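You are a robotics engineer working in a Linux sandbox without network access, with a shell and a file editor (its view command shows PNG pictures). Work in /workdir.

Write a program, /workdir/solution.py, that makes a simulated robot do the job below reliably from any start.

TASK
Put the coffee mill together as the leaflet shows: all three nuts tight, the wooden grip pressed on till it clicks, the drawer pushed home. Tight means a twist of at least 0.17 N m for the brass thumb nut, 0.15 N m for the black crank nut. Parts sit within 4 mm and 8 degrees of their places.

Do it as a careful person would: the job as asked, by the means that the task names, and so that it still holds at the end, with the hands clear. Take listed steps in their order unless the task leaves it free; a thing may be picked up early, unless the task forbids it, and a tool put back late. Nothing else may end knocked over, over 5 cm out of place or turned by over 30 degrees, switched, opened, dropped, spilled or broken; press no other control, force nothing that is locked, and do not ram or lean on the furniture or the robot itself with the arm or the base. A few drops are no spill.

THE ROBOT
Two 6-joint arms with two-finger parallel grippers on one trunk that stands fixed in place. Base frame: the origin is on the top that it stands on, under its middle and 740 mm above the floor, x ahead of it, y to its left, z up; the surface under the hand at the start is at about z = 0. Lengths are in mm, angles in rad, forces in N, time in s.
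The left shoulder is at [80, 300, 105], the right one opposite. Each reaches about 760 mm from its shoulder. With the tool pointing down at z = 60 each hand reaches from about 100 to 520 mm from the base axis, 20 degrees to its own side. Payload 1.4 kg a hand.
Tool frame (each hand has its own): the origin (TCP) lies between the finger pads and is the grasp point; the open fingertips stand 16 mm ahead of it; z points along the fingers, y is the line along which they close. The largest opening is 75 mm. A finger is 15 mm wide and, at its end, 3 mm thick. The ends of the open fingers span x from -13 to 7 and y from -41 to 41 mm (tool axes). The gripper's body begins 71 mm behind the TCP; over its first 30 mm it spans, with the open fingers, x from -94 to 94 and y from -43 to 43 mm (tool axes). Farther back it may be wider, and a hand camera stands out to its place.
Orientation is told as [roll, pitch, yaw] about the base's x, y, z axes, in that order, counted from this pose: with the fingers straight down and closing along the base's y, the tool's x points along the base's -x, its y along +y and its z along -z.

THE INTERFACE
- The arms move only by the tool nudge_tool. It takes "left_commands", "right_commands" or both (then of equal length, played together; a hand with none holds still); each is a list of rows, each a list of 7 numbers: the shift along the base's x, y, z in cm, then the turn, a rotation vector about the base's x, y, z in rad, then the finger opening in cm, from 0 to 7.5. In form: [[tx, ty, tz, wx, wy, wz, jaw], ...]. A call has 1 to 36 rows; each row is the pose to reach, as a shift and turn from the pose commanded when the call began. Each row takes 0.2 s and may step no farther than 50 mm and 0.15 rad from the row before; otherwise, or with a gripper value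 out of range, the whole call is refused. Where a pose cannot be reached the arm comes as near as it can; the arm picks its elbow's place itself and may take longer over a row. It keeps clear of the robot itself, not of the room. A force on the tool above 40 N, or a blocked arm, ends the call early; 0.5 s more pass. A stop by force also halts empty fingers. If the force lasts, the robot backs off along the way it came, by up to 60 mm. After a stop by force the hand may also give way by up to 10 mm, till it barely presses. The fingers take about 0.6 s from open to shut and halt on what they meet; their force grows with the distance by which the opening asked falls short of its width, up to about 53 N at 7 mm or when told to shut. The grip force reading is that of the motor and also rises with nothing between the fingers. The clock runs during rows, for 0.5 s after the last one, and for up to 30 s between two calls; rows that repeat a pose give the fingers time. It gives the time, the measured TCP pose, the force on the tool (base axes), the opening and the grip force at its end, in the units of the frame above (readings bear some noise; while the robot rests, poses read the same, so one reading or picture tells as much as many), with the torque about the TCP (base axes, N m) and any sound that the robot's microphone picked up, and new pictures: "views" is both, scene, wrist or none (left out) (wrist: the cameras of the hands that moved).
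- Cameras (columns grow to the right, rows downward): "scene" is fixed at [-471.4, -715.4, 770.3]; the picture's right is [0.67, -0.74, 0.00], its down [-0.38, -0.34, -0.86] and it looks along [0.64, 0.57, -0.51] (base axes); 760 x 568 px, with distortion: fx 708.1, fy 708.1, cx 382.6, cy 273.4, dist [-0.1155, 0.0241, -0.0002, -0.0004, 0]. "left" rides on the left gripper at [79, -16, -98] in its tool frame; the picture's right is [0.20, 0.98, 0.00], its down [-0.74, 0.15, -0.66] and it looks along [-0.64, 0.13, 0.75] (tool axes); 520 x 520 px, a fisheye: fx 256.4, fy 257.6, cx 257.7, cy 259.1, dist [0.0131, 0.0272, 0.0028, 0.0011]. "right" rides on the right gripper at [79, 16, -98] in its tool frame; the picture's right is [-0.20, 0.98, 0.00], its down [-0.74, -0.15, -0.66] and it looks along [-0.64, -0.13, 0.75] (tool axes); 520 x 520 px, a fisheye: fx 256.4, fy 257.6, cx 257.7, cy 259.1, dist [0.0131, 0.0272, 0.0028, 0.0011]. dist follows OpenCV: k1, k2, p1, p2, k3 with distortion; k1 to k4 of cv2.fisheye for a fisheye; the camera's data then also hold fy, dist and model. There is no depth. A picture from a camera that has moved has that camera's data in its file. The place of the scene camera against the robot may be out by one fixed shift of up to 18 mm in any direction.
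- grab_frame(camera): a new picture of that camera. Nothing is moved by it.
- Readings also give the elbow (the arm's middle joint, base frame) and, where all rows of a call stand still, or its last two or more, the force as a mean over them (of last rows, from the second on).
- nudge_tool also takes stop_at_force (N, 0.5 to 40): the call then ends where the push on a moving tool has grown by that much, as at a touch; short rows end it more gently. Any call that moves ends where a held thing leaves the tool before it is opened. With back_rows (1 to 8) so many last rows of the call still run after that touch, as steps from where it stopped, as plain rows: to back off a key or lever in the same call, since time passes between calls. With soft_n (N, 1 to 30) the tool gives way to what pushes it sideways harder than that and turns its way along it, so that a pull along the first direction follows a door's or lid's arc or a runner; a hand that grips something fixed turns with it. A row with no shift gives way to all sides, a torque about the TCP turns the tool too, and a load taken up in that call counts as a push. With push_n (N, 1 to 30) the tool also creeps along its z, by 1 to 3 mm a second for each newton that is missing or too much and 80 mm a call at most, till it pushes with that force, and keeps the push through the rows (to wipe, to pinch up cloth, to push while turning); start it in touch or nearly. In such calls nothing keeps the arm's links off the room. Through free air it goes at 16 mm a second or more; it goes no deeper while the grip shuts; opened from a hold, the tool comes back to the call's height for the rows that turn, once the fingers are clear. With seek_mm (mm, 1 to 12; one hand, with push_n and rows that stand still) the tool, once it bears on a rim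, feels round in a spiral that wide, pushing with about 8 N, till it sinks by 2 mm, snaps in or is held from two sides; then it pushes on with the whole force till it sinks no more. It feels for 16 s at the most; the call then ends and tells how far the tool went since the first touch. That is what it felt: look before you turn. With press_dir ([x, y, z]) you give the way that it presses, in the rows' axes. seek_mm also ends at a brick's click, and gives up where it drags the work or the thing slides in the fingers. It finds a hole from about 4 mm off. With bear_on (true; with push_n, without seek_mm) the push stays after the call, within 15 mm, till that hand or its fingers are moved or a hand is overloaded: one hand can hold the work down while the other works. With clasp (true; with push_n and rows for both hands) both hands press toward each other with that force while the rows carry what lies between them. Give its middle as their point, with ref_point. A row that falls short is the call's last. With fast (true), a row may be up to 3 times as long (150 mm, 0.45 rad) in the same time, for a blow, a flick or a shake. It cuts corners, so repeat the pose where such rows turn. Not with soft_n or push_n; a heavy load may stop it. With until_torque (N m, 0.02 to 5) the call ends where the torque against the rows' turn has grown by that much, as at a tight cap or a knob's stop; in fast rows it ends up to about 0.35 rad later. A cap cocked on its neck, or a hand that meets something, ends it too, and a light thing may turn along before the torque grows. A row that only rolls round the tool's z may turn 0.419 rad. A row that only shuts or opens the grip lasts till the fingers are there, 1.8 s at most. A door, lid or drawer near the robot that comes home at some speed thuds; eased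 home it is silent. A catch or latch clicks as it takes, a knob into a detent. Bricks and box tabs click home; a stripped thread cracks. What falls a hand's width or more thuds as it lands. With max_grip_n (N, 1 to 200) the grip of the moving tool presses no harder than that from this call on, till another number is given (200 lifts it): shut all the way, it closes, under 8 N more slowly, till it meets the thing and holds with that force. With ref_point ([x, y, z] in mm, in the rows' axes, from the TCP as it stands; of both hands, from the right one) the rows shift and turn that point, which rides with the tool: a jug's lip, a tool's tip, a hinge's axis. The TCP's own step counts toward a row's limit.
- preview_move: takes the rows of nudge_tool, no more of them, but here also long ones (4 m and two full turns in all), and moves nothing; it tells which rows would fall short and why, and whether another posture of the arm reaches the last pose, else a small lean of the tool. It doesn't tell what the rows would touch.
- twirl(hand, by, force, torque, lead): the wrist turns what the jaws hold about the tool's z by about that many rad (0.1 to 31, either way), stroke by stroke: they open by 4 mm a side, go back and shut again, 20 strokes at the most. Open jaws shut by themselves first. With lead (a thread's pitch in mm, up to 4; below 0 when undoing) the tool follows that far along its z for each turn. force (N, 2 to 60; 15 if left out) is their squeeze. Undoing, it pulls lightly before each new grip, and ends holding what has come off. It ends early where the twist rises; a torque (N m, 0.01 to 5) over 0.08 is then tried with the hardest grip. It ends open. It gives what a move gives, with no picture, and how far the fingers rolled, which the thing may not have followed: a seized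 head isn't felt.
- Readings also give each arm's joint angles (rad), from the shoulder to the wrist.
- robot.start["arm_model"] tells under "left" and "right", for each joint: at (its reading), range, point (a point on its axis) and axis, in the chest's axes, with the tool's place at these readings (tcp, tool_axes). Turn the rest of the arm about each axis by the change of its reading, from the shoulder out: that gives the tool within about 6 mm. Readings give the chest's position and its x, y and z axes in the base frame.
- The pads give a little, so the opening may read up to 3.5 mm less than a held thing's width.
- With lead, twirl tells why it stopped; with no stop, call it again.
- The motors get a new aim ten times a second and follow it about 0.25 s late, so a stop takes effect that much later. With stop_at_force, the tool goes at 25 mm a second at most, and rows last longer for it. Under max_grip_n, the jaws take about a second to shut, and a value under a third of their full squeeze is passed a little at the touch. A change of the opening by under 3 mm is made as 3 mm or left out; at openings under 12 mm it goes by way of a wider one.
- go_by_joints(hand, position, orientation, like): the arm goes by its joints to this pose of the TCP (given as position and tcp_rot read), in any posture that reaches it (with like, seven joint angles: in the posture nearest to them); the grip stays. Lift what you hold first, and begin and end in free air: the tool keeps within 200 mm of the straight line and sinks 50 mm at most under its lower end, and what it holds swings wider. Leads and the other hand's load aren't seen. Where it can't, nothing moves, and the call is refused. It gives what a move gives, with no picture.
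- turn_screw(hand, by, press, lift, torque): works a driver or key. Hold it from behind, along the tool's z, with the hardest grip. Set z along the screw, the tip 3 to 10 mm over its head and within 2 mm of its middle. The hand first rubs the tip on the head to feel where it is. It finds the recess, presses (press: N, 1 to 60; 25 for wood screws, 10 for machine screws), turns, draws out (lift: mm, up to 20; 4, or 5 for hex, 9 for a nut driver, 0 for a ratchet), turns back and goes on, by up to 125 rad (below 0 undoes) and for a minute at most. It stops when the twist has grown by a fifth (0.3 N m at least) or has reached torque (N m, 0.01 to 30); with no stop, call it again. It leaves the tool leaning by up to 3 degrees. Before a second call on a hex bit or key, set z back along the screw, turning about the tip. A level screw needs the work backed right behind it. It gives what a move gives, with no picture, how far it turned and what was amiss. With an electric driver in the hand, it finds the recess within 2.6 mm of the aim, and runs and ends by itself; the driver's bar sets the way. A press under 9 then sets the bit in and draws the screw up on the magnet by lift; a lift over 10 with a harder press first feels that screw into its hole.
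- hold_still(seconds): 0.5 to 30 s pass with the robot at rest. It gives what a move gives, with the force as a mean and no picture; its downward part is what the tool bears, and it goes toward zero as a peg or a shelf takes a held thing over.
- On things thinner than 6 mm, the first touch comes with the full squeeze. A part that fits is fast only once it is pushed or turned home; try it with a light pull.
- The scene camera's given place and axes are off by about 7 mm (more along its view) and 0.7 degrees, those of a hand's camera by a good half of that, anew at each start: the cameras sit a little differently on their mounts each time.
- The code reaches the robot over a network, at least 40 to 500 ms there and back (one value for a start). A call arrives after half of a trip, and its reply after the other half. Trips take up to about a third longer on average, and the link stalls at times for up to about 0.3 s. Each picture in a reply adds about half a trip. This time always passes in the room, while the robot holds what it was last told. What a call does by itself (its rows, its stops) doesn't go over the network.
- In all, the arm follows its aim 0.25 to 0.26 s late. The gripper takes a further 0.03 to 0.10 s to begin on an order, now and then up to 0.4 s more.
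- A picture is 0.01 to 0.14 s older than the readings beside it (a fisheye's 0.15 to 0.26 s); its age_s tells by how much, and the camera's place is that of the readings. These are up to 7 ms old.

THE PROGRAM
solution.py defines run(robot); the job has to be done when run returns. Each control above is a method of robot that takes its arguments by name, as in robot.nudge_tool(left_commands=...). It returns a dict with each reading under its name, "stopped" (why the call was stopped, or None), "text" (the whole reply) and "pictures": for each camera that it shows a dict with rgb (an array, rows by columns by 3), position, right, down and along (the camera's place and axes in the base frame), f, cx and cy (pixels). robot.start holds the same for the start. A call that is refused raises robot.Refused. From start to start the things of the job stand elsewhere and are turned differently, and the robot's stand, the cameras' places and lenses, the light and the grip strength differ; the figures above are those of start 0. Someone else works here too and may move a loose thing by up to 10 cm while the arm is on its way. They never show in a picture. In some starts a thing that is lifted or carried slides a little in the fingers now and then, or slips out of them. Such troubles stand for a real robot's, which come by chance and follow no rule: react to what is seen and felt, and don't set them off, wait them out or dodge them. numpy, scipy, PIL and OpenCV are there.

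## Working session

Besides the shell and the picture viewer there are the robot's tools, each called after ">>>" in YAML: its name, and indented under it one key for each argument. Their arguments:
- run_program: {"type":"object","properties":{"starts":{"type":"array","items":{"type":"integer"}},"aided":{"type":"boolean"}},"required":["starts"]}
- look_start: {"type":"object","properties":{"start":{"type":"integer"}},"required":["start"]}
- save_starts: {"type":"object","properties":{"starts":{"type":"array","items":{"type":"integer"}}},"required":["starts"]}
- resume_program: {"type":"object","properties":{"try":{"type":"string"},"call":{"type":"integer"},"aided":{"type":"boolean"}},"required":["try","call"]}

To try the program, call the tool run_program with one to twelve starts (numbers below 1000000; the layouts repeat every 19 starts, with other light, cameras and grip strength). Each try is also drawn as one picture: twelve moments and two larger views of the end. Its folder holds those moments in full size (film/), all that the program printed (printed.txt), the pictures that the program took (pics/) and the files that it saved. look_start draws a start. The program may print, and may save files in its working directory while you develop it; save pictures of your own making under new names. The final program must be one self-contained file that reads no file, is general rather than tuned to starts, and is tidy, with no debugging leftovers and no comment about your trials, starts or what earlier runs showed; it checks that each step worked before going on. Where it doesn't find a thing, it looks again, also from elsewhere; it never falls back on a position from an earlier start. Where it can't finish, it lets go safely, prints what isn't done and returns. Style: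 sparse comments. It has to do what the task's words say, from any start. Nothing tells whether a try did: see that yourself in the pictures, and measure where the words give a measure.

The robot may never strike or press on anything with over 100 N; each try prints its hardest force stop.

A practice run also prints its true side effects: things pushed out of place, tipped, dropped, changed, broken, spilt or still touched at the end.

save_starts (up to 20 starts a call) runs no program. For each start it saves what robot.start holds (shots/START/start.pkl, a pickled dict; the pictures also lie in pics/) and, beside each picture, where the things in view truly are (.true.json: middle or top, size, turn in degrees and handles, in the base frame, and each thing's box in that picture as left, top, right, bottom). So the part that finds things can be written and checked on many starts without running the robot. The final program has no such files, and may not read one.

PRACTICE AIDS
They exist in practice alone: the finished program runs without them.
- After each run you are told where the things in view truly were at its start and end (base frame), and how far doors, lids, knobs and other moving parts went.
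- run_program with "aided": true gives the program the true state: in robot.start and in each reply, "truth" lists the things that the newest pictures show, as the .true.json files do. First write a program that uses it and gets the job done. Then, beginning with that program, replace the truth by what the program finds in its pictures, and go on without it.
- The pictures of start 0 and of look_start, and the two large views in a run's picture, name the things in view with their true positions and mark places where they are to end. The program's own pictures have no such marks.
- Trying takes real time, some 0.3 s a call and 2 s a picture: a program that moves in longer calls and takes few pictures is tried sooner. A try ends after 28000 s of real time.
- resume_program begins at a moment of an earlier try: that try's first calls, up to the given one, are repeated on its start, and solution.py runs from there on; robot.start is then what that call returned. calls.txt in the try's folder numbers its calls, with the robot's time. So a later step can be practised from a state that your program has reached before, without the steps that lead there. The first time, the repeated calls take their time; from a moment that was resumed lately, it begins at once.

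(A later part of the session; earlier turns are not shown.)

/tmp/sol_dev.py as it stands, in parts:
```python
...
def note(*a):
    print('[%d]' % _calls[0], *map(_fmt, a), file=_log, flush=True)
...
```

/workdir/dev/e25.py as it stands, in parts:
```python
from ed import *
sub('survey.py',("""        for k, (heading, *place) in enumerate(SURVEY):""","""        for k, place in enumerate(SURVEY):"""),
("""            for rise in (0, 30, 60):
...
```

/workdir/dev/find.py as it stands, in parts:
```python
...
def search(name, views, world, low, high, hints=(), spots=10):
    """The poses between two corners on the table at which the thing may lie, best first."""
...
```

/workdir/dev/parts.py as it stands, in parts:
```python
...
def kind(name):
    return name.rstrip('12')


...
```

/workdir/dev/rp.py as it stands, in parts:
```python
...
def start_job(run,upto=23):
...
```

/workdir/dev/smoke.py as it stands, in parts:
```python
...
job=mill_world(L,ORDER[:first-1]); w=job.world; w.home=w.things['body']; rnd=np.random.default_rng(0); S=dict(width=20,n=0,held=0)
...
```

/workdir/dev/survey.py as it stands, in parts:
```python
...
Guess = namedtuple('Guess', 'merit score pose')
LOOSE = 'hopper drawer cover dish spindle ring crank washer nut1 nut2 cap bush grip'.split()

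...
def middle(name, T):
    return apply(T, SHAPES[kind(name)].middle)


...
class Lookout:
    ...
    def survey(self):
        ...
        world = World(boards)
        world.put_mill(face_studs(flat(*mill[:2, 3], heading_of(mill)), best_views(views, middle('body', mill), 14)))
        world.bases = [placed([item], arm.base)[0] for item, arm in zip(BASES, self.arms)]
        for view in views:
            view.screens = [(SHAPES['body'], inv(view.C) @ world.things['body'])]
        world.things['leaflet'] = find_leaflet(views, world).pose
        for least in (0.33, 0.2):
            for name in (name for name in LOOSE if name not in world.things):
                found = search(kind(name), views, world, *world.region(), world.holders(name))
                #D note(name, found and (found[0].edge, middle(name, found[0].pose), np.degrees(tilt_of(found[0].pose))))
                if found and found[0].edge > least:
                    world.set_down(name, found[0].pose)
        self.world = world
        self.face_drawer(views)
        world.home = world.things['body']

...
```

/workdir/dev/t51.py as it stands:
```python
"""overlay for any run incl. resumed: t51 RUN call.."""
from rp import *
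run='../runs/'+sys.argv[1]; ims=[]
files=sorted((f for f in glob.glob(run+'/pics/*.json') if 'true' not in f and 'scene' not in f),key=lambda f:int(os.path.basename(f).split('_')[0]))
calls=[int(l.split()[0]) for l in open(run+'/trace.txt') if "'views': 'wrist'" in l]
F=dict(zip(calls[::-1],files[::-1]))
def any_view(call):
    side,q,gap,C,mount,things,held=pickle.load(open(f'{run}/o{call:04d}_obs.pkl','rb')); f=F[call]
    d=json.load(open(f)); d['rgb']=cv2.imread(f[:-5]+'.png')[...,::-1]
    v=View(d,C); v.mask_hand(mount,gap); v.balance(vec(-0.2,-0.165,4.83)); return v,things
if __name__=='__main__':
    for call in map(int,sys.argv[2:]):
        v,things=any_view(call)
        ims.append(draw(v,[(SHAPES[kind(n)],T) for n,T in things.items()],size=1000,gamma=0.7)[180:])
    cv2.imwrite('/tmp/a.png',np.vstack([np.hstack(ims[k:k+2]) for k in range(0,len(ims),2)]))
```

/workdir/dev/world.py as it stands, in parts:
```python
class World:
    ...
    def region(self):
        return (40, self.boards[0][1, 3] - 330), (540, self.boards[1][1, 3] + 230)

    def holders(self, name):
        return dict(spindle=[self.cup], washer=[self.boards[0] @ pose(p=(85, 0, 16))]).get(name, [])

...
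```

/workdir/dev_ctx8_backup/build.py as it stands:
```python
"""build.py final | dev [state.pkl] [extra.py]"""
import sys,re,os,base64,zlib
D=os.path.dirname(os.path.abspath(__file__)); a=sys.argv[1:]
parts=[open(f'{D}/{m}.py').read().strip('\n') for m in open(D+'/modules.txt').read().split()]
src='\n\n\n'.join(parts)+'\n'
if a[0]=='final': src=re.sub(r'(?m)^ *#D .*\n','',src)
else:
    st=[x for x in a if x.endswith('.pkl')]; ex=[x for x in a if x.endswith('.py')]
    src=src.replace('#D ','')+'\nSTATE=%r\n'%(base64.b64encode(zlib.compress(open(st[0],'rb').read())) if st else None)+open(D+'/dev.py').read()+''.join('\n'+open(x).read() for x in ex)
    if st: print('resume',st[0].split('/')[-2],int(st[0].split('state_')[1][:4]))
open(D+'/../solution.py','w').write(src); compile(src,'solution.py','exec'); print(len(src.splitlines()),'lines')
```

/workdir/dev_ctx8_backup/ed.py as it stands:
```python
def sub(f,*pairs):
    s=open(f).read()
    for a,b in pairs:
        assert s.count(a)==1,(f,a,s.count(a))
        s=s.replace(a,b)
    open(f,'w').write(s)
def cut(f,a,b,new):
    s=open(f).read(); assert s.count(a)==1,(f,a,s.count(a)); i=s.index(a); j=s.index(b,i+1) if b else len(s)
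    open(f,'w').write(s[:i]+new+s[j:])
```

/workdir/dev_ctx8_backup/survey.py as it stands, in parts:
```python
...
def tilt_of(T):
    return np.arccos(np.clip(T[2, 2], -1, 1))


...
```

View /tmp/a.png

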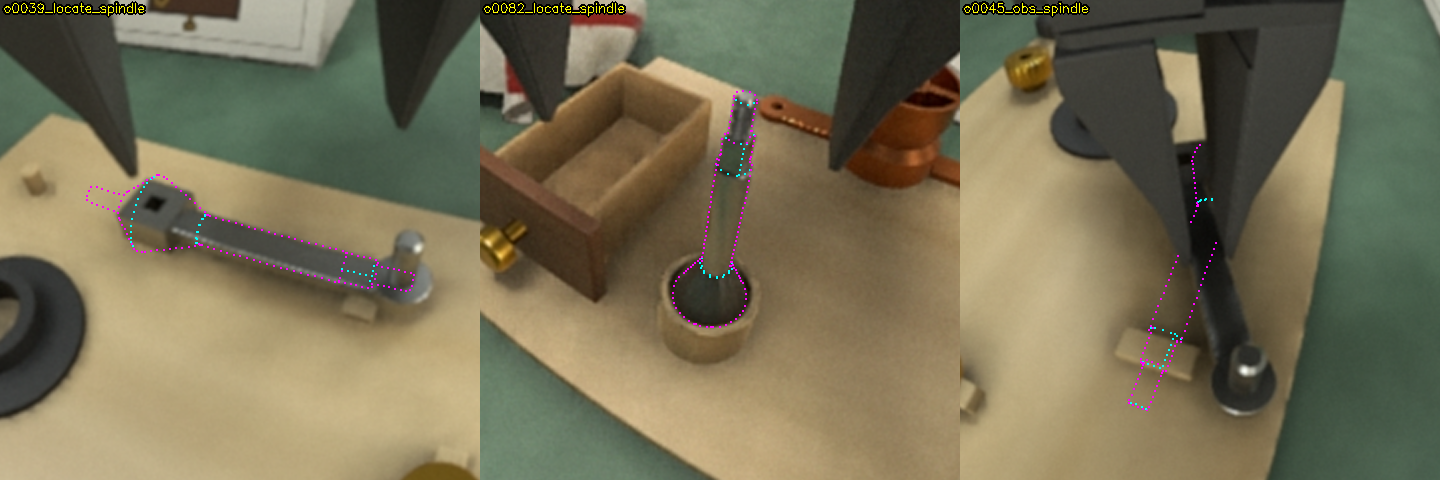

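```bash
cd /workdir/dev; for r in ../runs/048* ../runs/044* ../runs/042*; do echo -n "${r: -12} "; grep -E "^\[2[0-4]\] (spindle|crank|washer) " $r/log.txt | head -4 | sed -E 's/\[2.\] //; s/ +/ /g; s/\.[0-9]{2}([] ])/\1/2g' | tr '\n' ' '; echo; done | cut -c1-200
```

```text
048_start152 spindle (0.35 [221 246 63] 0.54) crank (0.51 [ 361 -204 22] 1.34) washer (0.43 [ 273 -295 17] 0.31) 
048_start153 spindle (0.35 [179 343 62] 0.81) crank (0.45 [ 112 -136 17.2 ] 8.72) washer (0.31 [ 236 -195 17] 0.25) washer (0.31 [ 236 -195 17] 0.25) 
048_start154 spindle (0.47 [226 346 62] 1.13) crank (0.42 [ 380 -183 23] 9.63) washer (0.44 [ 280 -195 17] 0.24) 
048_start155 spindle (0.42 [226 299 62] 1.02) crank (0.51 [ 340 -175.1 22] 3.04) washer (0.35 [ 281 -244 18] 0.14) 
048_start156 spindle (0.45 [272 347 64] 1.47) crank (0.45 [ 411 -111 19] 4.02) washer (0.40 [ 328 -194 16] 0.18) 
048_start157 spindle (0.43 [285 347 63] 1.05) crank (0.43 [ 431 -102 17] 6.34) washer (0.36 [ 332 -200 17] 0.67) 
048_start158 spindle (0.39 [238 293 63] 0.32) crank (0.45 [ 361 -216 20] 3.51) washer (0.39 [ 278 -247 17.8 ] 0.37) 
048_start159 spindle (0.39 [393 -70 16] 96.41) crank (0.24 [389 -97 29] 16.27) washer (0.31 [ 334 -148 17] 0.19) crank (0.24 [389 -97 29] 16.27) 
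048_start160 spindle (0.48 [290 345 63] 1.32) crank (0.48 [ 401 -128 22] 1.02) washer (0.48 [ 340 -197 16] 0.34) 
048_start161 spindle (0.35 [178.9 345 62] 0.26) crank (0.43 [ 317 -177 16] 0.54) washer (0.47 [ 230 -195.9 17] 0.46) 
044_start133 spindle (0.26 [221 245 63] 1.80) crank (0.45 [ 361 -204 21] 1.79) washer (0.46 [ 273 -294 17] 0.31) spindle (0.26 [221 245 63] 1.80) 
044_start134 spindle (0.32 [176 344 63] 0.98) crank (0.46 [ 111 -136 17] 7.87) washer (0.44 [ 230 -195 17] 0.30) spindle (0.32 [176 344 63] 0.98) 
044_start144 spindle (0.32 [227 297 63] 1.63) crank (0.41 [ 344 -174 23] 2.11) washer (0.39 [ 283 -243 17] 0.23) spindle (0.32 [227 297 63] 1.63) 
044_start145 spindle (0.37 [222 398 62] 1.45) crank (0.31 [385 -76.6 16] 9.54) washer (0.41 [ 275.1 -144 17] 0.36) crank (0.31 [385 -76.6 16] 9.54) 
044_start146 spindle (0.37 [282 346 63] 1.22) crank (0.37 [396 -68 21] 4.64) washer (0.43 [ 337 -193.8 17] 0.25) 
044_start147 spindle (0.35 [232 298.4 63] 0.21) crank (0.35 [ 338 -175 25] 7.47) washer (0.32 [ 279 -244 17] 0.35) washer (0.32 [ 279 -244 17] 0.35) 
044_start148 spindle (0.36 [282 241 63] 1.21) crank (0.39 [ 391 -232 22] 0.68) washer (0.38 [ 330.4 -300 18] 0.28) 
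044_start149 spindle (0.33 [243 350 61.9 ] 0.38) crank (0.38 [ 333 -172 22] 5.38) washer (0.41 [ 289 -196 18] 0.15) spindle (0.33 [243 350 61.9 ] 0.38) 
044_start150 spindle (0.28 [238 300.1 64] 1.86) crank (0.40 [ 333 -176 25] 3.93) washer (0.35 [ 275. -245. 17] 0.40) spindle (0.28 [238 300.1 64] 1.86) 
044_start151 spindle (0.38 [276 345 63] 1.01) crank (0.32 [ 370 -101 22] 7.90) washer (0.39 [ 332.8 -201 18] 0.30) crank (0.32 [ 370 -101 22] 7.90) 
/042_start78 spindle (0.35 [226 345 63] 0.88) crank (0.31 [ 381 -183 21] 9.93) washer (0.40 [ 281 -195 18] 0.08) crank (0.31 [ 381 -183 21] 9.93) 
/042_start79 spindle (0.32 [228 301 61] 1.21) crank (0.49 [ 340 -173.5 23] 2.56) washer (0.46 [ 281 -242 18] 0.29) spindle (0.32 [228 301 61] 1.21) 
/042_start80 
/042_start81 spindle (0.34 [285.8 347 63] 1.10) crank (0.36 [ 430 -103 19] 5.30) washer (0.48 [ 332.6 -198.7 17] 0.63) 
/042_start82 spindle (0.34 [238 292 62] 0.48) crank (0.38 [ 361 -217 18] 14.93) washer (0.40 [ 278 -249. 17] 0.49) 
/042_start83 spindle (0.39 [279 392 63.3 ] 0.66) crank (0.47 [393 -79 22.4 ] 1.50) washer (0.27 [ 335 -149 16] 0.43) washer (0.27 [ 335 -149 16] 0.43) 
/042_start84 spindle (0.40 [289 345.2 63] 1.76) crank (0.42 [ 401 -128 25] 0.74) washer (0.44 [ 341 -196 17] 0.39) 
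/042_start85 spindle (0.32 [179 347 62] 2.20) crank (0.40 [ 317 -176 17] 1.21) washer (0.50 [ 230 -194 17] 0.17) spindle (0.32 [179 347 62] 2.20) 
/042_start86 spindle (0.31 [280 193 63] 0.82) crank (0.37 [ 391 -280 22.8 ] 1.18) washer (0.47 [ 331 -348 17] 0.17) spindle (0.31 [280 193 63] 0.82) 
/042_start88 spindle (0.33 [222 398 63] 0.48) crank (0.35 [384 -76 17] 9.35) washer (0.41 [ 273 -143 17] 0.23) 
```

```bash
cd /workdir/dev; cat > e27.py <<'EOF'
from ed import *
sub('survey.py',("LOOSE = 'hopper drawer cover dish spindle ring crank washer","LOOSE = 'hopper drawer cover dish ring crank spindle washer"),
("""                found = search(kind(name), views, world, *world.region(), world.holders(name))
                #D note(name,""","""                holders = world.holders(name)
                found = search(kind(name), views, world, *world.region(), holders, 0 if holders and least > 0.3 else 10)
                #D note(name,"""))
EOF
python e27.py; python build.py dev; cat > t53.py <<'EOF'
from rp import *
for r in sys.argv[1:]:
    t=time.time(); job=start_job('../runs/'+r); job.survey(); print(r,time.time()-t)
    for n,T in job.world.things.items(): print('  ',n,middle(n,T).round(),round(np.degrees(tilt_of(T))))
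EOF
./py t53.py 048_start159 2>&1 | tail -32; ./py smoke.py 9 2>&1 | tail -5
```

```text
2907 lines
048_start159 44.49723267555237
   body [312. 168.  48.] 0
   leaflet [604. 165. 133.] 0
   hopper [425. 363.  34.] 0
   drawer [302. 471.  31.] 0
   cover [330. -13.  14.] 0
   ring [296. 274.  15.] 22
   crank [393. -80.  23.] 1
   spindle [279. 393.  63.] 1
   nut1 [271.   4.  17.] 1
   nut2 [259. -99.  17.] 0
   cap [246.  66.  12.] 2
   bush [298.  85.   9.] 1
   grip [ 269. -153.   26.] 2
   dish [ 494. -223.   21.] 2
   washer [ 334. -148.   17.] 0
put_on ring ok 13 3s; put_on spindle ok 28 6s; put_on hopper ok 52 5s; screw_on_nut nut1 ok 85 13s; screw_on_nut nut2 ok 140 10s; put_on bush ok 162 3s; put_on cover ok 177 7s; put_on_crank ok 198 4s; put_on washer ok 210 2s; screw_on_cap ok 260 14s; press_on_grip ok 296 79s; point_crank ok 297 0s; close_drawer ok 343 41s; withdraw ok 344 0s; 
```

>>> run_program:
  starts: [162,163,164,165,166,167,168,169,170,180]
  aided: true

```text
start 162: the program ran to its end; ended at 1995 s after 649 calls; force stops 0; side effects: none; picture: runs/051_start162/film.png
truly, at the start (base frame, mm): coffee mill body middle [310.0, -30.0, 49.0], turned -90.0 degrees; ring burr middle [254.0, 120.0, 16.0], turned -102.0 degrees; burr spindle middle [280.0, 195.0, 64.0], turned -90.0 degrees; copper hopper middle [450.0, 82.0, 31.0], turned -72.0 degrees; spindle bush middle [301.0, -283.0, 17.0], turned -30.0 degrees; hopper cover middle [327.0, -210.0, 15.0], turned -90.0 degrees; mill crank middle [390.0, -277.0, 23.0], turned -90.0 degrees; brass washer middle [330.0, -345.0, 18.0], turned -90.0 degrees; grounds drawer middle [260.0, 276.0, 31.0], turned -93.0 degrees; brass thumb nut middle [411.0, -131.0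, 10.0], turned -64.0 degrees; brass thumb nut middle [289.0, -148.0, 18.0], turned -11.0 degrees; black crank nut middle [247.0, -296.0, 20.0], turned -143.0 degrees; wooden crank grip middle [265.0, -350.0, 26.0], turned -90.0 degrees; crank board middle [330.0, -260.0, 10.0], turned -90.0 degrees; red-striped towel middle [396.0, 421.0, 20.0], its own corners [[491.0, 498.0, 2.0], [424.0, 413.0, 1.0], [333.0, 343.0, 1.0], [349.0, 530.0, 1.0]], 24% lying open; burr board middle [330.0, 200.0, 17.0], turned -90.0 degrees
truly, at the end (base frame, mm): coffee mill body middle [312.0, -30.0, 49.0], turned -88.0 degrees; burr spindle middle [312.0, -31.0, 118.0], turned -92.0 degrees; copper hopper middle [312.0, -31.0, 110.0], turned -44.0 degrees; spindle bush middle [312.0, -31.0, 135.0], turned 16.0 degrees; hopper cover middle [312.0, -31.0, 143.0], turned -58.0 degrees; mill crank middle [314.0, -74.0, 164.0], turned -87.0 degrees; brass washer middle [313.0, -32.0, 163.0], turned 84.0 degrees; grounds drawer middle [288.0, -32.0, 35.0], turned -88.0 degrees; brass thumb nut middle [360.0, -76.0, 98.0], turned -71.0 degrees; brass thumb nut middle [263.0, 15.0, 98.0], turned 27.0 degrees; black crank nut middle [312.0, -33.0, 177.0], turned 30.0 degrees; wooden crank grip middle [317.0, -118.0, 177.0], turned -140.0 degrees; table football ball middle [454.0, -440.0, 22.0], turned 88.0 degrees; small ball dish middle [454.0, -440.0, 10.0], turned -92.0 degrees; crank board middle [331.0, -260.0, 10.0], turned -90.0 degrees; burr board middle [330.0, 200.0, 17.0], turned -90.0 degrees
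649 calls; []

start 163: the program ran to its end; ended at 2043 s after 672 calls; force stops 0; side effects: none; picture: runs/051_start163/film.png
truly, at the start (base frame, mm): coffee mill body middle [301.0, 63.0, 49.0], turned -176.0 degrees; ring burr middle [269.0, 184.0, 16.0], turned -27.0 degrees; burr spindle middle [230.0, 295.0, 64.0], turned -90.0 degrees; copper hopper middle [435.0, 304.0, 26.0], turned -118.0 degrees; spindle bush middle [323.0, -96.0, 17.0], turned 2.0 degrees; hopper cover middle [205.0, -70.0, 15.0], turned 37.0 degrees; mill crank middle [346.0, -177.0, 23.0], turned -90.0 degrees; brass washer middle [286.0, -245.0, 18.0], turned -90.0 degrees; grounds drawer middle [254.0, 372.0, 31.0], turned -90.0 degrees; brass thumb nut middle [282.0, -49.0, 18.0], turned 131.0 degrees; brass thumb nut middle [305.0, -174.0, 18.0], turned 33.0 degrees; black crank nut middle [384.0, -189.0, 20.0], turned 85.0 degrees; wooden crank grip middle [241.0, -255.0, 21.0], turned -92.0 degrees; table football ball middle [347.0, -358.0, 22.0], turned 117.0 degrees; small ball dish middle [347.0, -358.0, 10.0], turned -63.0 degrees; burr board middle [280.0, 300.0, 17.0], turned -90.0 degrees
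truly, at the end (base frame, mm): coffee mill body middle [301.0, 63.0, 49.0], turned -174.0 degrees; copper hopper middle [301.0, 64.0, 110.0], turned -130.0 degrees; spindle bush middle [300.0, 63.0, 135.0], turned 20.0 degrees; hopper cover middle [301.0, 63.0, 143.0], turned 59.0 degrees; mill crank middle [258.0, 59.0, 164.0], turned -174.0 degrees; brass washer middle [299.0, 63.0, 163.0], turned -75.0 degrees; grounds drawer middle [297.0, 87.0, 35.0], turned -174.0 degrees; brass thumb nut middle [259.0, 11.0, 98.0], turned 136.0 degrees; brass thumb nut middle [343.0, 114.0, 98.0], turned 43.0 degrees; black crank nut middle [299.0, 63.0, 177.0], turned 56.0 degrees; wooden crank grip middle [215.0, 55.0, 178.0], turned 165.0 degrees; red-striped towel middle [346.0, 521.0, 20.0], its own corners [[441.0, 598.0, 2.0], [374.0, 513.0, 1.0], [283.0, 443.0, 1.0], [299.0, 630.0, 1.0]], 24% lying open; table football ball middle [347.0, -358.0, 22.0], turned 117.0 degrees; small ball dish middle [347.0, -358.0, 10.0], turned -63.0 degrees; burr board middle [280.0, 300.0, 17.0], turned -90.0 degrees; crank board middle [287.0, -160.0, 10.0], turned -90.0 degrees
672 calls; ['354 the cover slipped out of the fingers']

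start 164: the program ran to its end; ended at 2218 s after 652 calls; force stops 0; side effects: none; picture: runs/051_start164/film.png
truly, at the start (base frame, mm): coffee mill body middle [273.0, 174.0, 49.0], turned -96.0 degrees; ring burr middle [263.0, 319.0, 16.0], turned 77.0 degrees; burr spindle middle [230.0, 395.0, 64.0], turned -90.0 degrees; copper hopper middle [402.0, 308.0, 31.0], turned -87.0 degrees; spindle bush middle [207.0, 39.0, 17.0], turned 81.0 degrees; hopper cover middle [277.0, -10.0, 15.0], turned -90.0 degrees; mill crank middle [391.0, -78.0, 18.0], turned -17.0 degrees; brass washer middle [280.0, -145.0, 18.0], turned -90.0 degrees; grounds drawer middle [253.0, 472.0, 31.0], turned -90.0 degrees; brass thumb nut middle [259.0, -107.0, 18.0], turned -169.0 degrees; brass thumb nut middle [354.0, -17.0, 18.0], turned 91.0 degrees; black crank nut middle [215.0, -95.0, 20.0], turned -90.0 degrees; wooden crank grip middle [215.0, -150.0, 26.0], turned -90.0 degrees; table football ball middle [361.0, -262.0, 22.0], turned 104.0 degrees; small ball dish middle [361.0, -262.0, 10.0], turned -76.0 degrees; burr board middle [280.0, 400.0, 17.0], turned -90.0 degrees
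truly, at the end (base frame, mm): coffee mill body middle [284.0, 173.0, 49.0], turned -90.0 degrees; copper hopper middle [284.0, 173.0, 110.0], turned -44.0 degrees; spindle bush middle [283.0, 172.0, 135.0], turned 105.0 degrees; hopper cover middle [283.0, 173.0, 143.0], turned -56.0 degrees; mill crank middle [283.0, 129.0, 164.0], turned -91.0 degrees; brass washer middle [283.0, 171.0, 163.0], turned -3.0 degrees; grounds drawer middle [260.0, 172.0, 35.0], turned -90.0 degrees; brass thumb nut middle [237.0, 219.0, 98.0], turned -112.0 degrees; brass thumb nut middle [331.0, 126.0, 98.0], turned 116.0 degrees; black crank nut middle [283.0, 171.0, 177.0], turned -48.0 degrees; wooden crank grip middle [282.0, 86.0, 178.0], turned -88.0 degrees; burr board middle [280.0, 400.0, 17.0], turned -90.0 degrees; red-striped towel middle [346.0, 621.0, 20.0], its own corners [[441.0, 698.0, 2.0], [374.0, 613.0, 1.0], [283.0, 543.0, 1.0], [299.0, 730.0, 1.0]], 24% lying open; table football ball middle [361.0, -262.0, 22.0], turned 104.0 degrees; small ball dish middle [361.0, -262.0, 10.0], turned -76.0 degrees; teal t-shirt middle [107.0, -810.0, 32.0], its own corners (two of the hem, then the upper outer ends) [[-56.0, -788.0, 10.0], [4.0, -775.0, 58.0], [72.0, -748.0, 64.0], [6.0, -736.0, 29.0]], the middle of its top edge [92.0, -720.0, 60.0], 18% lying open
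652 calls; ["343 the crank does not drop onto the spindle's square"]

start 165: the program ran to its end; ended at 2745 s after 803 calls; force stops 0; side effects: none; picture: runs/051_start165/film.png
truly, at the start (base frame, mm): coffee mill body middle [320.0, 124.0, 49.0], turned -89.0 degrees; ring burr middle [246.0, 270.0, 16.0], turned -14.0 degrees; burr spindle middle [280.0, 345.0, 64.0], turned -90.0 degrees; copper hopper middle [467.0, 243.0, 26.0], turned 92.0 degrees; spindle bush middle [315.0, -11.0, 17.0], turned 92.0 degrees; hopper cover middle [247.0, -9.0, 15.0], turned -71.0 degrees; mill crank middle [391.0, -69.0, 21.0], turned -138.0 degrees; brass washer middle [332.0, -194.0, 18.0], turned -89.0 degrees; grounds drawer middle [303.0, 422.0, 31.0], turned -90.0 degrees; brass thumb nut middle [426.0, -206.0, 18.0], turned 154.0 degrees; brass thumb nut middle [339.0, -152.0, 18.0], turned 75.0 degrees; wooden crank grip middle [250.0, -203.0, 21.0], turned -26.0 degrees; table football ball middle [326.0, -319.0, 22.0], turned 72.0 degrees; small ball dish middle [326.0, -319.0, 10.0], turned -108.0 degrees; burr board middle [330.0, 350.0, 17.0], turned -90.0 degrees; crank board middle [330.0, -109.0, 10.0], turned -89.0 degrees
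truly, at the end (base frame, mm): coffee mill body middle [320.0, 124.0, 49.0], turned -89.0 degrees; copper hopper middle [319.0, 124.0, 110.0], turned 136.0 degrees; spindle bush middle [320.0, 123.0, 135.0], turned 106.0 degrees; hopper cover middle [320.0, 123.0, 143.0], turned -80.0 degrees; mill crank middle [320.0, 80.0, 163.0], turned -90.0 degrees; brass washer middle [320.0, 122.0, 163.0], turned 32.0 degrees; grounds drawer middle [296.0, 123.0, 35.0], turned -89.0 degrees; brass thumb nut middle [368.0, 78.0, 98.0], turned -142.0 degrees; brass thumb nut middle [272.0, 170.0, 98.0], turned 125.0 degrees; black crank nut middle [319.0, 121.0, 177.0], turned -66.0 degrees; wooden crank grip middle [320.0, 36.0, 177.0], turned 149.0 degrees; red-striped towel middle [396.0, 571.0, 20.0], its own corners [[491.0, 648.0, 2.0], [424.0, 563.0, 1.0], [333.0, 493.0, 1.0], [349.0, 680.0, 1.0]], 24% lying open; table football ball middle [326.0, -319.0, 22.0], turned 72.0 degrees; burr board middle [330.0, 351.0, 17.0], turned -90.0 degrees; small ball dish middle [326.0, -319.0, 10.0], turned -108.0 degrees
803 calls; ['45 the spindle slipped out of the fingers', '55 the spindle slipped out of the fingers', '82 the spindle lies where it cannot be taken', '375 the cover slipped out of the fingers', '468 the washer does not go down', '751 the drawer sits badly in the fingers']

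start 166: the program ran to its end; ended at 2843 s after 811 calls; force stops 0; side effects: none; picture: runs/051_start166/film.png
truly, at the start (base frame, mm): coffee mill body middle [259.0, 75.0, 49.0], turned -84.0 degrees; burr spindle middle [234.0, 295.0, 64.0], turned -89.0 degrees; copper hopper middle [401.0, 228.0, 31.0], turned -88.0 degrees; spindle bush middle [375.0, -66.0, 17.0], turned -177.0 degrees; hopper cover middle [277.0, -110.0, 15.0], turned -90.0 degrees; mill crank middle [340.0, -177.0, 23.0], turned -90.0 degrees; brass washer middle [280.0, -245.0, 18.0], turned -90.0 degrees; grounds drawer middle [256.0, 373.0, 31.0], turned -89.0 degrees; brass thumb nut middle [218.0, -95.0, 18.0], turned 28.0 degrees; brass thumb nut middle [424.0, -175.0, 10.0], turned 26.0 degrees; black crank nut middle [130.0, -197.0, 12.0], turned 100.0 degrees; wooden crank grip middle [143.0, -283.0, 13.0], turned 137.0 degrees; table football ball middle [392.0, -347.0, 22.0], turned 60.0 degrees; small ball dish middle [392.0, -347.0, 10.0], turned -120.0 degrees; burr board middle [284.0, 301.0, 17.0], turned -89.0 degrees; crank board middle [280.0, -160.0, 10.0], turned -90.0 degrees
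truly, at the end (base frame, mm): coffee mill body middle [259.0, 75.0, 49.0], turned -84.0 degrees; copper hopper middle [258.0, 75.0, 110.0], turned 141.0 degrees; spindle bush middle [258.0, 75.0, 135.0], turned -158.0 degrees; hopper cover middle [258.0, 76.0, 143.0], turned -67.0 degrees; mill crank middle [243.0, 35.0, 164.0], turned -111.0 degrees; brass washer middle [258.0, 74.0, 163.0], turned -13.0 degrees; grounds drawer middle [256.0, 373.0, 31.0], turned -89.0 degrees; brass thumb nut middle [311.0, 34.0, 98.0], turned 76.0 degrees; brass thumb nut middle [207.0, 117.0, 98.0], turned -30.0 degrees; black crank nut middle [258.0, 74.0, 177.0], turned 78.0 degrees; wooden crank grip middle [143.0, -283.0, 13.0], turned 137.0 degrees; red-striped towel middle [346.0, 521.0, 20.0], its own corners [[441.0, 598.0, 2.0], [374.0, 513.0, 1.0], [283.0, 443.0, 1.0], [299.0, 630.0, 1.0]], 24% lying open; burr board middle [284.0, 301.0, 17.0], turned -89.0 degrees; table football ball middle [392.0, -347.0, 22.0], turned 60.0 degrees; small ball dish middle [392.0, -347.0, 10.0], turned -120.0 degrees; crank board middle [280.0, -160.0, 10.0], turned -90.0 degrees
  File "solution.py", line 2126, in fetch
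    plan = planner(self.locate(name))
                   ~~~~~~~~~~~^^^^^^
  File "solution.py", line 1953, in locate
    raise Trouble(f'the {LABELS[kind(name)]} was not found')
<run_path>.Trouble: the wooden grip was not found

start 167: the program ran to its end; ended at 2477 s after 697 calls; force stops 0; side effects: none; picture: runs/051_start167/film.png
truly, at the start (base frame, mm): coffee mill body middle [350.0, 15.0, 49.0], turned 82.0 degrees; ring burr middle [289.0, 190.0, 16.0], turned 101.0 degrees; burr spindle middle [280.0, 245.0, 64.0], turned -90.0 degrees; copper hopper middle [469.0, 188.0, 26.0], turned 87.0 degrees; spindle bush middle [438.0, -147.0, 11.0], turned 83.0 degrees; hopper cover middle [325.0, -212.0, 15.0], turned -179.0 degrees; mill crank middle [390.0, -227.0, 23.0], turned -90.0 degrees; brass washer middle [330.0, -295.0, 18.0], turned -90.0 degrees; grounds drawer middle [278.0, 322.0, 31.0], turned -91.0 degrees; brass thumb nut middle [285.0, -129.0, 18.0], turned 8.0 degrees; brass thumb nut middle [331.0, -123.0, 18.0], turned -37.0 degrees; black crank nut middle [183.0, -175.0, 12.0], turned 61.0 degrees; wooden crank grip middle [265.0, -300.0, 26.0], turned -90.0 degrees; burr board middle [330.0, 250.0, 17.0], turned -90.0 degrees; crank board middle [330.0, -210.0, 10.0], turned -90.0 degrees; table football ball middle [465.0, -407.0, 22.0], turned 100.0 degrees
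truly, at the end (base frame, mm): coffee mill body middle [344.0, 15.0, 49.0], turned 78.0 degrees; copper hopper middle [344.0, 15.0, 110.0], turned 122.0 degrees; spindle bush middle [345.0, 15.0, 135.0], turned 122.0 degrees; hopper cover middle [345.0, 15.0, 143.0], turned -148.0 degrees; mill crank middle [354.0, 57.0, 164.0], turned 78.0 degrees; brass washer middle [344.0, 16.0, 163.0], turned -158.0 degrees; brass thumb nut middle [379.0, -41.0, 98.0], turned 27.0 degrees; brass thumb nut middle [308.0, 71.0, 98.0], turned -29.0 degrees; black crank nut middle [345.0, 16.0, 177.0], turned -101.0 degrees; wooden crank grip middle [363.0, 99.0, 178.0], turned 1.0 degrees; red-striped towel middle [396.0, 471.0, 20.0], its own corners [[491.0, 548.0, 2.0], [424.0, 463.0, 1.0], [333.0, 393.0, 1.0], [349.0, 580.0, 1.0]], 24% lying open; table football ball middle [465.0, -407.0, 22.0], turned 100.0 degrees; small ball dish middle [465.0, -407.0, 10.0], turned -80.0 degrees; burr board middle [330.0, 250.0, 17.0], turned -90.0 degrees; crank board middle [330.0, -210.0, 10.0], turned -90.0 degrees
697 calls; []

start 168: the program ran to its end; ended at 2206 s after 657 calls; force stops 0; side effects: none; picture: runs/051_start168/film.png
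truly, at the start (base frame, mm): coffee mill body middle [260.0, 120.0, 49.0], turned -90.0 degrees; ring burr middle [204.0, 277.0, 16.0], turned 94.0 degrees; burr spindle middle [235.0, 350.0, 64.0], turned -91.0 degrees; copper hopper middle [359.0, 280.0, 34.0], turned -135.0 degrees; spindle bush middle [361.0, -16.0, 17.0], turned -171.0 degrees; hopper cover middle [277.0, -60.0, 15.0], turned -90.0 degrees; mill crank middle [325.0, -171.0, 23.0], turned -83.0 degrees; brass washer middle [280.0, -195.0, 18.0], turned -90.0 degrees; grounds drawer middle [260.0, 427.0, 31.0], turned -91.0 degrees; brass thumb nut middle [163.0, -53.0, 12.0], turned 87.0 degrees; brass thumb nut middle [257.0, 6.0, 18.0], turned 151.0 degrees; black crank nut middle [275.0, -151.0, 20.0], turned -27.0 degrees; wooden crank grip middle [146.0, 66.0, 13.0], turned -47.0 degrees; table football ball middle [347.0, -291.0, 22.0], turned 89.0 degrees; small ball dish middle [347.0, -291.0, 10.0], turned -91.0 degrees; burr board middle [285.0, 354.0, 17.0], turned -91.0 degrees
truly, at the end (base frame, mm): coffee mill body middle [260.0, 120.0, 49.0], turned -90.0 degrees; copper hopper middle [259.0, 120.0, 110.0], turned 135.0 degrees; spindle bush middle [259.0, 120.0, 135.0], turned -135.0 degrees; hopper cover middle [259.0, 120.0, 143.0], turned -74.0 degrees; mill crank middle [260.0, 77.0, 164.0], turned -88.0 degrees; brass washer middle [259.0, 118.0, 163.0], turned -54.0 degrees; grounds drawer middle [236.0, 121.0, 35.0], turned -90.0 degrees; brass thumb nut middle [213.0, 167.0, 98.0], turned -56.0 degrees; brass thumb nut middle [307.0, 73.0, 98.0], turned 177.0 degrees; black crank nut middle [259.0, 118.0, 177.0], turned -48.0 degrees; wooden crank grip middle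 [261.0, 33.0, 178.0], turned -105.0 degrees; red-striped towel middle [346.0, 571.0, 20.0], its own corners [[441.0, 648.0, 2.0], [374.0, 563.0, 1.0], [283.0, 493.0, 1.0], [299.0, 680.0, 1.0]], 24% lying open; burr board middle [286.0, 354.0, 17.0], turned -91.0 degrees; table football ball middle [347.0, -291.0, 22.0], turned 89.0 degrees; small ball dish middle [347.0, -291.0, 10.0], turned -91.0 degrees
657 calls; ['184 the thumb nut slipped out of the fingers', '552 the wooden grip slipped out of the fingers', '617 the drawer slipped out of the fingers', '641 the left arm was stopped on its way: out of reach']

start 169: the program ran to its end; ended at 2111 s after 612 calls; force stops 0; side effects: none; picture: runs/051_start169/film.png
truly, at the start (base frame, mm): coffee mill body middle [230.0, 70.0, 49.0], turned 131.0 degrees; ring burr middle [210.0, 238.0, 16.0], turned -98.0 degrees; burr spindle middle [246.0, 299.0, 64.0], turned -91.0 degrees; copper hopper middle [357.0, 266.0, 34.0], turned -91.0 degrees; spindle bush middle [364.0, -88.0, 17.0], turned 178.0 degrees; hopper cover middle [277.0, -110.0, 15.0], turned -90.0 degrees; mill crank middle [340.0, -177.0, 23.0], turned -90.0 degrees; brass washer middle [280.0, -245.0, 18.0], turned -90.0 degrees; grounds drawer middle [271.0, 375.0, 31.0], turned -91.0 degrees; brass thumb nut middle [220.0, -102.0, 18.0], turned 83.0 degrees; brass thumb nut middle [379.0, -172.0, 18.0], turned -155.0 degrees; black crank nut middle [215.0, -195.0, 20.0], turned -90.0 degrees; wooden crank grip middle [156.0, -269.0, 13.0], turned -156.0 degrees; burr board middle [296.0, 303.0, 17.0], turned -91.0 degrees; table football ball middle [275.0, -352.0, 22.0], turned 115.0 degrees; small ball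 dish middle [275.0, -352.0, 10.0], turned -65.0 degrees
truly, at the end (base frame, mm): coffee mill body middle [230.0, 70.0, 49.0], turned 131.0 degrees; copper hopper middle [230.0, 70.0, 110.0], turned 176.0 degrees; spindle bush middle [229.0, 71.0, 135.0], turned -154.0 degrees; hopper cover middle [230.0, 70.0, 143.0], turned -58.0 degrees; mill crank middle [202.0, 103.0, 164.0], turned 131.0 degrees; brass washer middle [228.0, 72.0, 163.0], turned -106.0 degrees; grounds drawer middle [247.0, 87.0, 35.0], turned 131.0 degrees; brass thumb nut middle [163.0, 74.0, 98.0], turned 127.0 degrees; brass thumb nut middle [296.0, 66.0, 98.0], turned -108.0 degrees; black crank nut middle [229.0, 72.0, 177.0], turned 165.0 degrees; wooden crank grip middle [174.0, 136.0, 177.0], turned -41.0 degrees; red-striped towel middle [346.0, 521.0, 20.0], its own corners [[441.0, 598.0, 2.0], [374.0, 513.0, 1.0], [283.0, 443.0, 1.0], [299.0, 630.0, 1.0]], 24% lying open; table football ball middle [275.0, -352.0, 22.0], turned 115.0 degrees; small ball dish middle [275.0, -352.0, 10.0], turned -65.0 degrees; burr board middle [296.0, 303.0, 17.0], turned -91.0 degrees; crank board middle [280.0, -160.0, 10.0], turned -90.0 degrees
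612 calls; []

start 170: the program ran to its end; ended at 2453 s after 698 calls; force stops 0; side effects: none; picture: runs/051_start170/film.png
truly, at the start (base frame, mm): coffee mill body middle [280.0, 136.0, 49.0], turned 10.0 degrees; ring burr middle [309.0, 265.0, 16.0], turned 5.0 degrees; burr spindle middle [280.0, 345.0, 64.0], turned -90.0 degrees; copper hopper middle [392.0, 315.0, 34.0], turned -90.0 degrees; spindle bush middle [294.0, -178.0, 17.0], turned 172.0 degrees; hopper cover middle [420.0, -20.0, 15.0], turned -44.0 degrees; mill crank middle [370.0, -102.0, 21.0], turned 15.0 degrees; brass washer middle [332.0, -200.0, 18.0], turned -90.0 degrees; grounds drawer middle [304.0, 422.0, 31.0], turned -90.0 degrees; brass thumb nut middle [339.0, -152.0, 18.0], turned 83.0 degrees; brass thumb nut middle [233.0, -60.0, 18.0], turned 1.0 degrees; black crank nut middle [323.0, 24.0, 12.0], turned -89.0 degrees; wooden crank grip middle [247.0, -195.0, 21.0], turned 1.0 degrees; table football ball middle [375.0, -326.0, 22.0], turned 115.0 degrees; small ball dish middle [375.0, -326.0, 10.0], turned -65.0 degrees; burr board middle [330.0, 350.0, 17.0], turned -90.0 degrees
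truly, at the end (base frame, mm): coffee mill body middle [280.0, 136.0, 49.0], turned 10.0 degrees; copper hopper middle [279.0, 137.0, 110.0], turned -126.0 degrees; spindle bush middle [280.0, 137.0, 135.0], turned -126.0 degrees; hopper cover middle [279.0, 136.0, 143.0], turned -46.0 degrees; mill crank middle [322.0, 142.0, 164.0], turned 8.0 degrees; brass washer middle [281.0, 137.0, 163.0], turned 77.0 degrees; grounds drawer middle [283.0, 113.0, 35.0], turned 10.0 degrees; brass thumb nut middle [241.0, 82.0, 98.0], turned 142.0 degrees; brass thumb nut middle [318.0, 191.0, 98.0], turned 27.0 degrees; black crank nut middle [281.0, 137.0, 177.0], turned -29.0 degrees; wooden crank grip middle [365.0, 148.0, 178.0], turned 100.0 degrees; red-striped towel middle [396.0, 571.0, 20.0], its own corners [[491.0, 648.0, 2.0], [424.0, 563.0, 1.0], [333.0, 493.0, 1.0], [349.0, 680.0, 1.0]], 24% lying open; burr board middle [330.0, 350.0, 17.0], turned -90.0 degrees; table football ball middle [375.0, -326.0, 22.0], turned 115.0 degrees; small ball dish middle [375.0, -326.0, 10.0], turned -65.0 degrees; teal t-shirt middle [157.0, -860.0, 32.0], its own corners (two of the hem, then the upper outer ends) [[-6.0, -838.0, 10.0], [54.0, -825.0, 58.0], [122.0, -798.0, 64.0], [56.0, -786.0, 29.0]], the middle of its top edge [142.0, -770.0, 60.0], 18% lying open
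698 calls; ['321 the bush does not go down', '400 the crank was missed', '411 the crank was missed', '423 the crank was missed', '434 the crank was missed', '445 the crank was missed']

start 180: the program ran to its end; ended at 2471 s after 808 calls; force stops 0; side effects: none; picture: runs/051_start180/film.png
truly, at the start (base frame, mm): coffee mill body middle [209.0, 121.0, 49.0], turned -92.0 degrees; ring burr middle [148.0, 247.0, 16.0], turned 61.0 degrees; burr spindle middle [180.0, 345.0, 64.0], turned -90.0 degrees; copper hopper middle [280.0, 256.0, 34.0], turned 169.0 degrees; spindle bush middle [290.0, 18.0, 9.0], turned 140.0 degrees; hopper cover middle [212.0, -14.0, 15.0], turned -110.0 degrees; mill crank middle [317.0, -176.0, 19.0], turned -150.0 degrees; brass washer middle [230.0, -195.0, 18.0], turned -90.0 degrees; grounds drawer middle [204.0, 422.0, 31.0], turned -90.0 degrees; brass thumb nut middle [129.0, 19.0, 10.0], turned -44.0 degrees; brass thumb nut middle [165.0, -85.0, 18.0], turned -90.0 degrees; black crank nut middle [328.0, -35.0, 20.0], turned 171.0 degrees; wooden crank grip middle [166.0, -129.0, 21.0], turned 4.0 degrees; table football ball middle [269.0, -328.0, 22.0], turned 65.0 degrees; small ball dish middle [269.0, -328.0, 10.0], turned -115.0 degrees; burr board middle [230.0, 350.0, 17.0], turned -90.0 degrees
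truly, at the end (base frame, mm): coffee mill body middle [228.0, 124.0, 49.0], turned -93.0 degrees; copper hopper middle [228.0, 123.0, 110.0], turned 132.0 degrees; spindle bush middle [228.0, 122.0, 135.0], turned 101.0 degrees; hopper cover middle [228.0, 122.0, 143.0], turned -125.0 degrees; mill crank middle [227.0, 79.0, 163.0], turned -92.0 degrees; brass washer middle [229.0, 120.0, 163.0], turned 60.0 degrees; grounds drawer middle [204.0, 125.0, 35.0], turned -93.0 degrees; brass thumb nut middle [183.0, 173.0, 98.0], turned -65.0 degrees; brass thumb nut middle [273.0, 74.0, 98.0], turned -63.0 degrees; black crank nut middle [229.0, 121.0, 177.0], turned -163.0 degrees; wooden crank grip middle [225.0, 36.0, 177.0], turned 174.0 degrees; red-striped towel middle [296.0, 571.0, 20.0], its own corners [[391.0, 648.0, 2.0], [324.0, 563.0, 1.0], [233.0, 493.0, 1.0], [249.0, 680.0, 1.0]], 24% lying open; table football ball middle [269.0, -328.0, 22.0], turned 65.0 degrees; burr board middle [230.0, 350.0, 17.0], turned -90.0 degrees; small ball dish middle [269.0, -328.0, 10.0], turned -115.0 degrees
808 calls; ['27 the ring burr is no longer where it was seen', '230 the thumb nut does not go down', '531 the right hand was stopped: out of reach']
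```

```bash
cd /workdir/dev
./st 051; ./lg 051_start166 200 0 24 | cut -c1-120 | grep grip; ./lg 051_start166 200 0 900 | grep -A45 "===== 11" | grep -v "^\S* obs" | cut -c1-170
```

```text
162 sv:22 ring:20h2 spindle:18 hopper:25 nut1:163h4 nut2:92 bush:26 cover:18 crank:25h1 washer:16 cap:142 wooden:29 turning:16 drawer:35h1 pointing:2
163 sv:22 ring:15 spindle:17 hopper:26 nut1:106h2 nut2:138 bush:22 cover:30T1 crank:35 washer:55h14 cap:139 wooden:30 turning:7 drawer:28 pointing:2
164 sv:22 ring:18 spindle:16 hopper:27 nut1:94 nut2:99 bush:26 cover:18 crank:65h1T1 washer:17 cap:148h2 wooden:33h1 turning:8 drawer:58 pointing:3
165 sv:22 ring:15h1 spindle:72h1T3 hopper:27 nut1:107 nut2:95 bush:26 cover:36T1 crank:22 washer:73h18T1 cap:183 wooden:57h4 turning:8 drawer:58h2T1 pointing:2
166 sv:23 ring:16 spindle:20 hopper:27 nut1:100 nut2:147h8 bush:22 cover:19 crank:23 washer:16 cap:165 wooden:233T7
167 sv:22 ring:15 spindle:17 hopper:32h1 nut1:91 nut2:137 bush:36 cover:18 crank:23h1 washer:15 cap:186h6 wooden:31h1 turning:7 drawer:64h1 pointing:3
168 sv:22 ring:15 spindle:16 hopper:25 nut1:95 nut2:135T1 bush:25 cover:17 crank:21 washer:17 cap:155 wooden:60h1T1 turning:7 drawer:44T2 pointing:3
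169 sv:22 ring:15 spindle:18 hopper:28 nut1:114h1 nut2:96h1 bush:25 cover:17 crank:25 washer:16 cap:131 wooden:42 turning:14 drawer:45h2 pointing:4
170 sv:22 ring:15 spindle:17 hopper:30 nut1:103 nut2:101 bush:73T1 cover:20 crank:90T5 washer:16 cap:132 wooden:42 turning:7 drawer:27 pointing:3
180 sv:23 ring:22T1 spindle:17 hopper:25 nut1:89 nut2:218h18T1 bush:56h13 cover:15 crank:23 washer:16h1 cap:153T1 wooden:41 turning:8 drawer:100h3 pointing:2
[22] grip (0.45 [ 140.74 -281.27 11.65] 77.08)
[578] ===== 11 wooden grip
[578] ---- checkpoint step11
[580] guesses crank [2.64 2.63 1.99][ -3.4 -6.2 -42.2]
[582] locate grip NOT SEEN 0.27
[583] locate grip NOT SEEN 0.19
[584] locate grip NOT SEEN 0.24
[605] locate grip NOT SEEN []
[606] locate grip NOT SEEN 0.17
[607] locate grip NOT SEEN 0.20
[609] locate grip NOT SEEN 0.13
[610] locate grip NOT SEEN 0.12
[611] locate grip NOT SEEN 0.05
[611] TROUBLE the wooden grip was not found
[611] ---- checkpoint trouble
[614] guesses crank [2.75 2.71 1.86][-11.3 -25. -26.9]
[616] locate grip NOT SEEN []
[617] locate grip NOT SEEN 0.24
[618] locate grip NOT SEEN 0.20
[638] locate grip NOT SEEN 0.20
[639] locate grip NOT SEEN 0.18
[640] locate grip NOT SEEN 0.18
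[640] TROUBLE the wooden grip was not found
[640] ---- checkpoint trouble
[643] guesses crank [2.9 2.85 2.07][ 14.4 -1.7 -25.6]
[645] locate grip NOT SEEN 0.18
[646] locate grip NOT SEEN 0.21
[647] locate grip NOT SEEN 0.21
[667] locate grip NOT SEEN 0.15
[668] locate grip NOT SEEN 0.11
[669] locate grip NOT SEEN 0.16
[669] TROUBLE the wooden grip was not found
[669] ---- checkpoint trouble
[672] guesses crank [2.91 2.89 2.23][ 0.4 -7.3 -32.6]
[674] locate grip NOT SEEN []
[675] locate grip NOT SEEN 0.25
[676] locate grip NOT SEEN 0.20
[696] locate grip NOT SEEN 0.20
[697] locate grip NOT SEEN 0.03
[698] locate grip NOT SEEN 0.16
[698] TROUBLE the wooden grip was not found
[698] ---- checkpoint trouble
[701] guesses crank [2.55 2.52 2.02][ 13.2 -12.5 -27.6]
[703] locate grip NOT SEEN []
[704] locate grip NOT SEEN 0.21
[705] locate grip NOT SEEN 0.22
[724] TROUBLE the wooden grip was not found
```

```bash
cd /workdir/dev; OBS=1 ./lg 051_start166 200 580 584; ./py t51.py 051_start166 582 583 584
```

```text
[580] obs [1.21 3.25 1.52][-0.2 -0.1 -0.5] mill [-0.01 1.2 -0.01] (crank [-0.34 -0.39 -0.06][ 2.6 1.1 -0.2]) hop:58 cov:53 cra:34 cap:24 bod:63 boa:67 boa:86
[580] guesses crank [2.64 2.63 1.99][ -3.4 -6.2 -42.2]
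[582] obs [-1.76 -1.64 1.22][-0.2 -0.6 -0.3] mill [-0.05 -2.6 -0.01] (crank [0. 0. 0.][0. 0. 0.]) bod:52 boa:78
[582] locate grip NOT SEEN 0.27
[583] obs [-1.92 -3.31 1.33][-0.4 -0.6 -0.5] mill [-0.94 0.44 0. ] (crank [0. 0. 0.][0. 0. 0.]) hop:46 bod:48 boa:76
[583] locate grip NOT SEEN 0.19
[584] obs [-4.5 -1.14 0.85][ 0.1 -0.3 -0.1] mill [0. 0. 0.] (crank [0. 0. 0.][0. 0. 0.]) boa:86
[584] locate grip NOT SEEN 0.24Traceback (most recent call last):
  File "/workdir/dev/t51.py", line 15, in <module>
    cv2.imwrite('/tmp/a.png',np.vstack([np.hstack(ims[k:k+2]) for k in range(0,len(ims),2)]))
                             ~~~~~~~~~^^^^^^^^^^^^^^^^^^^^^^^^^^^^^^^^^^^^^^^^^^^^^^^^^^^^^^
    return _nx.concatenate(arrs, 0, dtype=dtype, casting=casting)
           ~~~~~~~~~~~~~~~^^^^^^^^^^^^^^^^^^^^^^^^^^^^^^^^^^^^^^^
ValueError: all the input array dimensions except for the concatenation axis must match exactly, but along dimension 1, the array at index 0 has size 2000 and the array at index 1 has size 1000
```

```bash
cd /workdir/dev; sed -i "s/    cv2.imwrite('\/tmp\/a.png',np.vstack/    ims+=[0*ims[0]]*(len(ims)%2); cv2.imwrite('\/tmp\/a.png',np.vstack/" t51.py; ./py t51.py 051_start166 582 583 584; python -c "
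import cv2; a=cv2.imread('/tmp/a.png'); cv2.imwrite('/tmp/a.png',cv2.resize(a,None,fx=0.7,fy=0.7,interpolation=cv2.INTER_AREA))"
```

```text
(no output)
```

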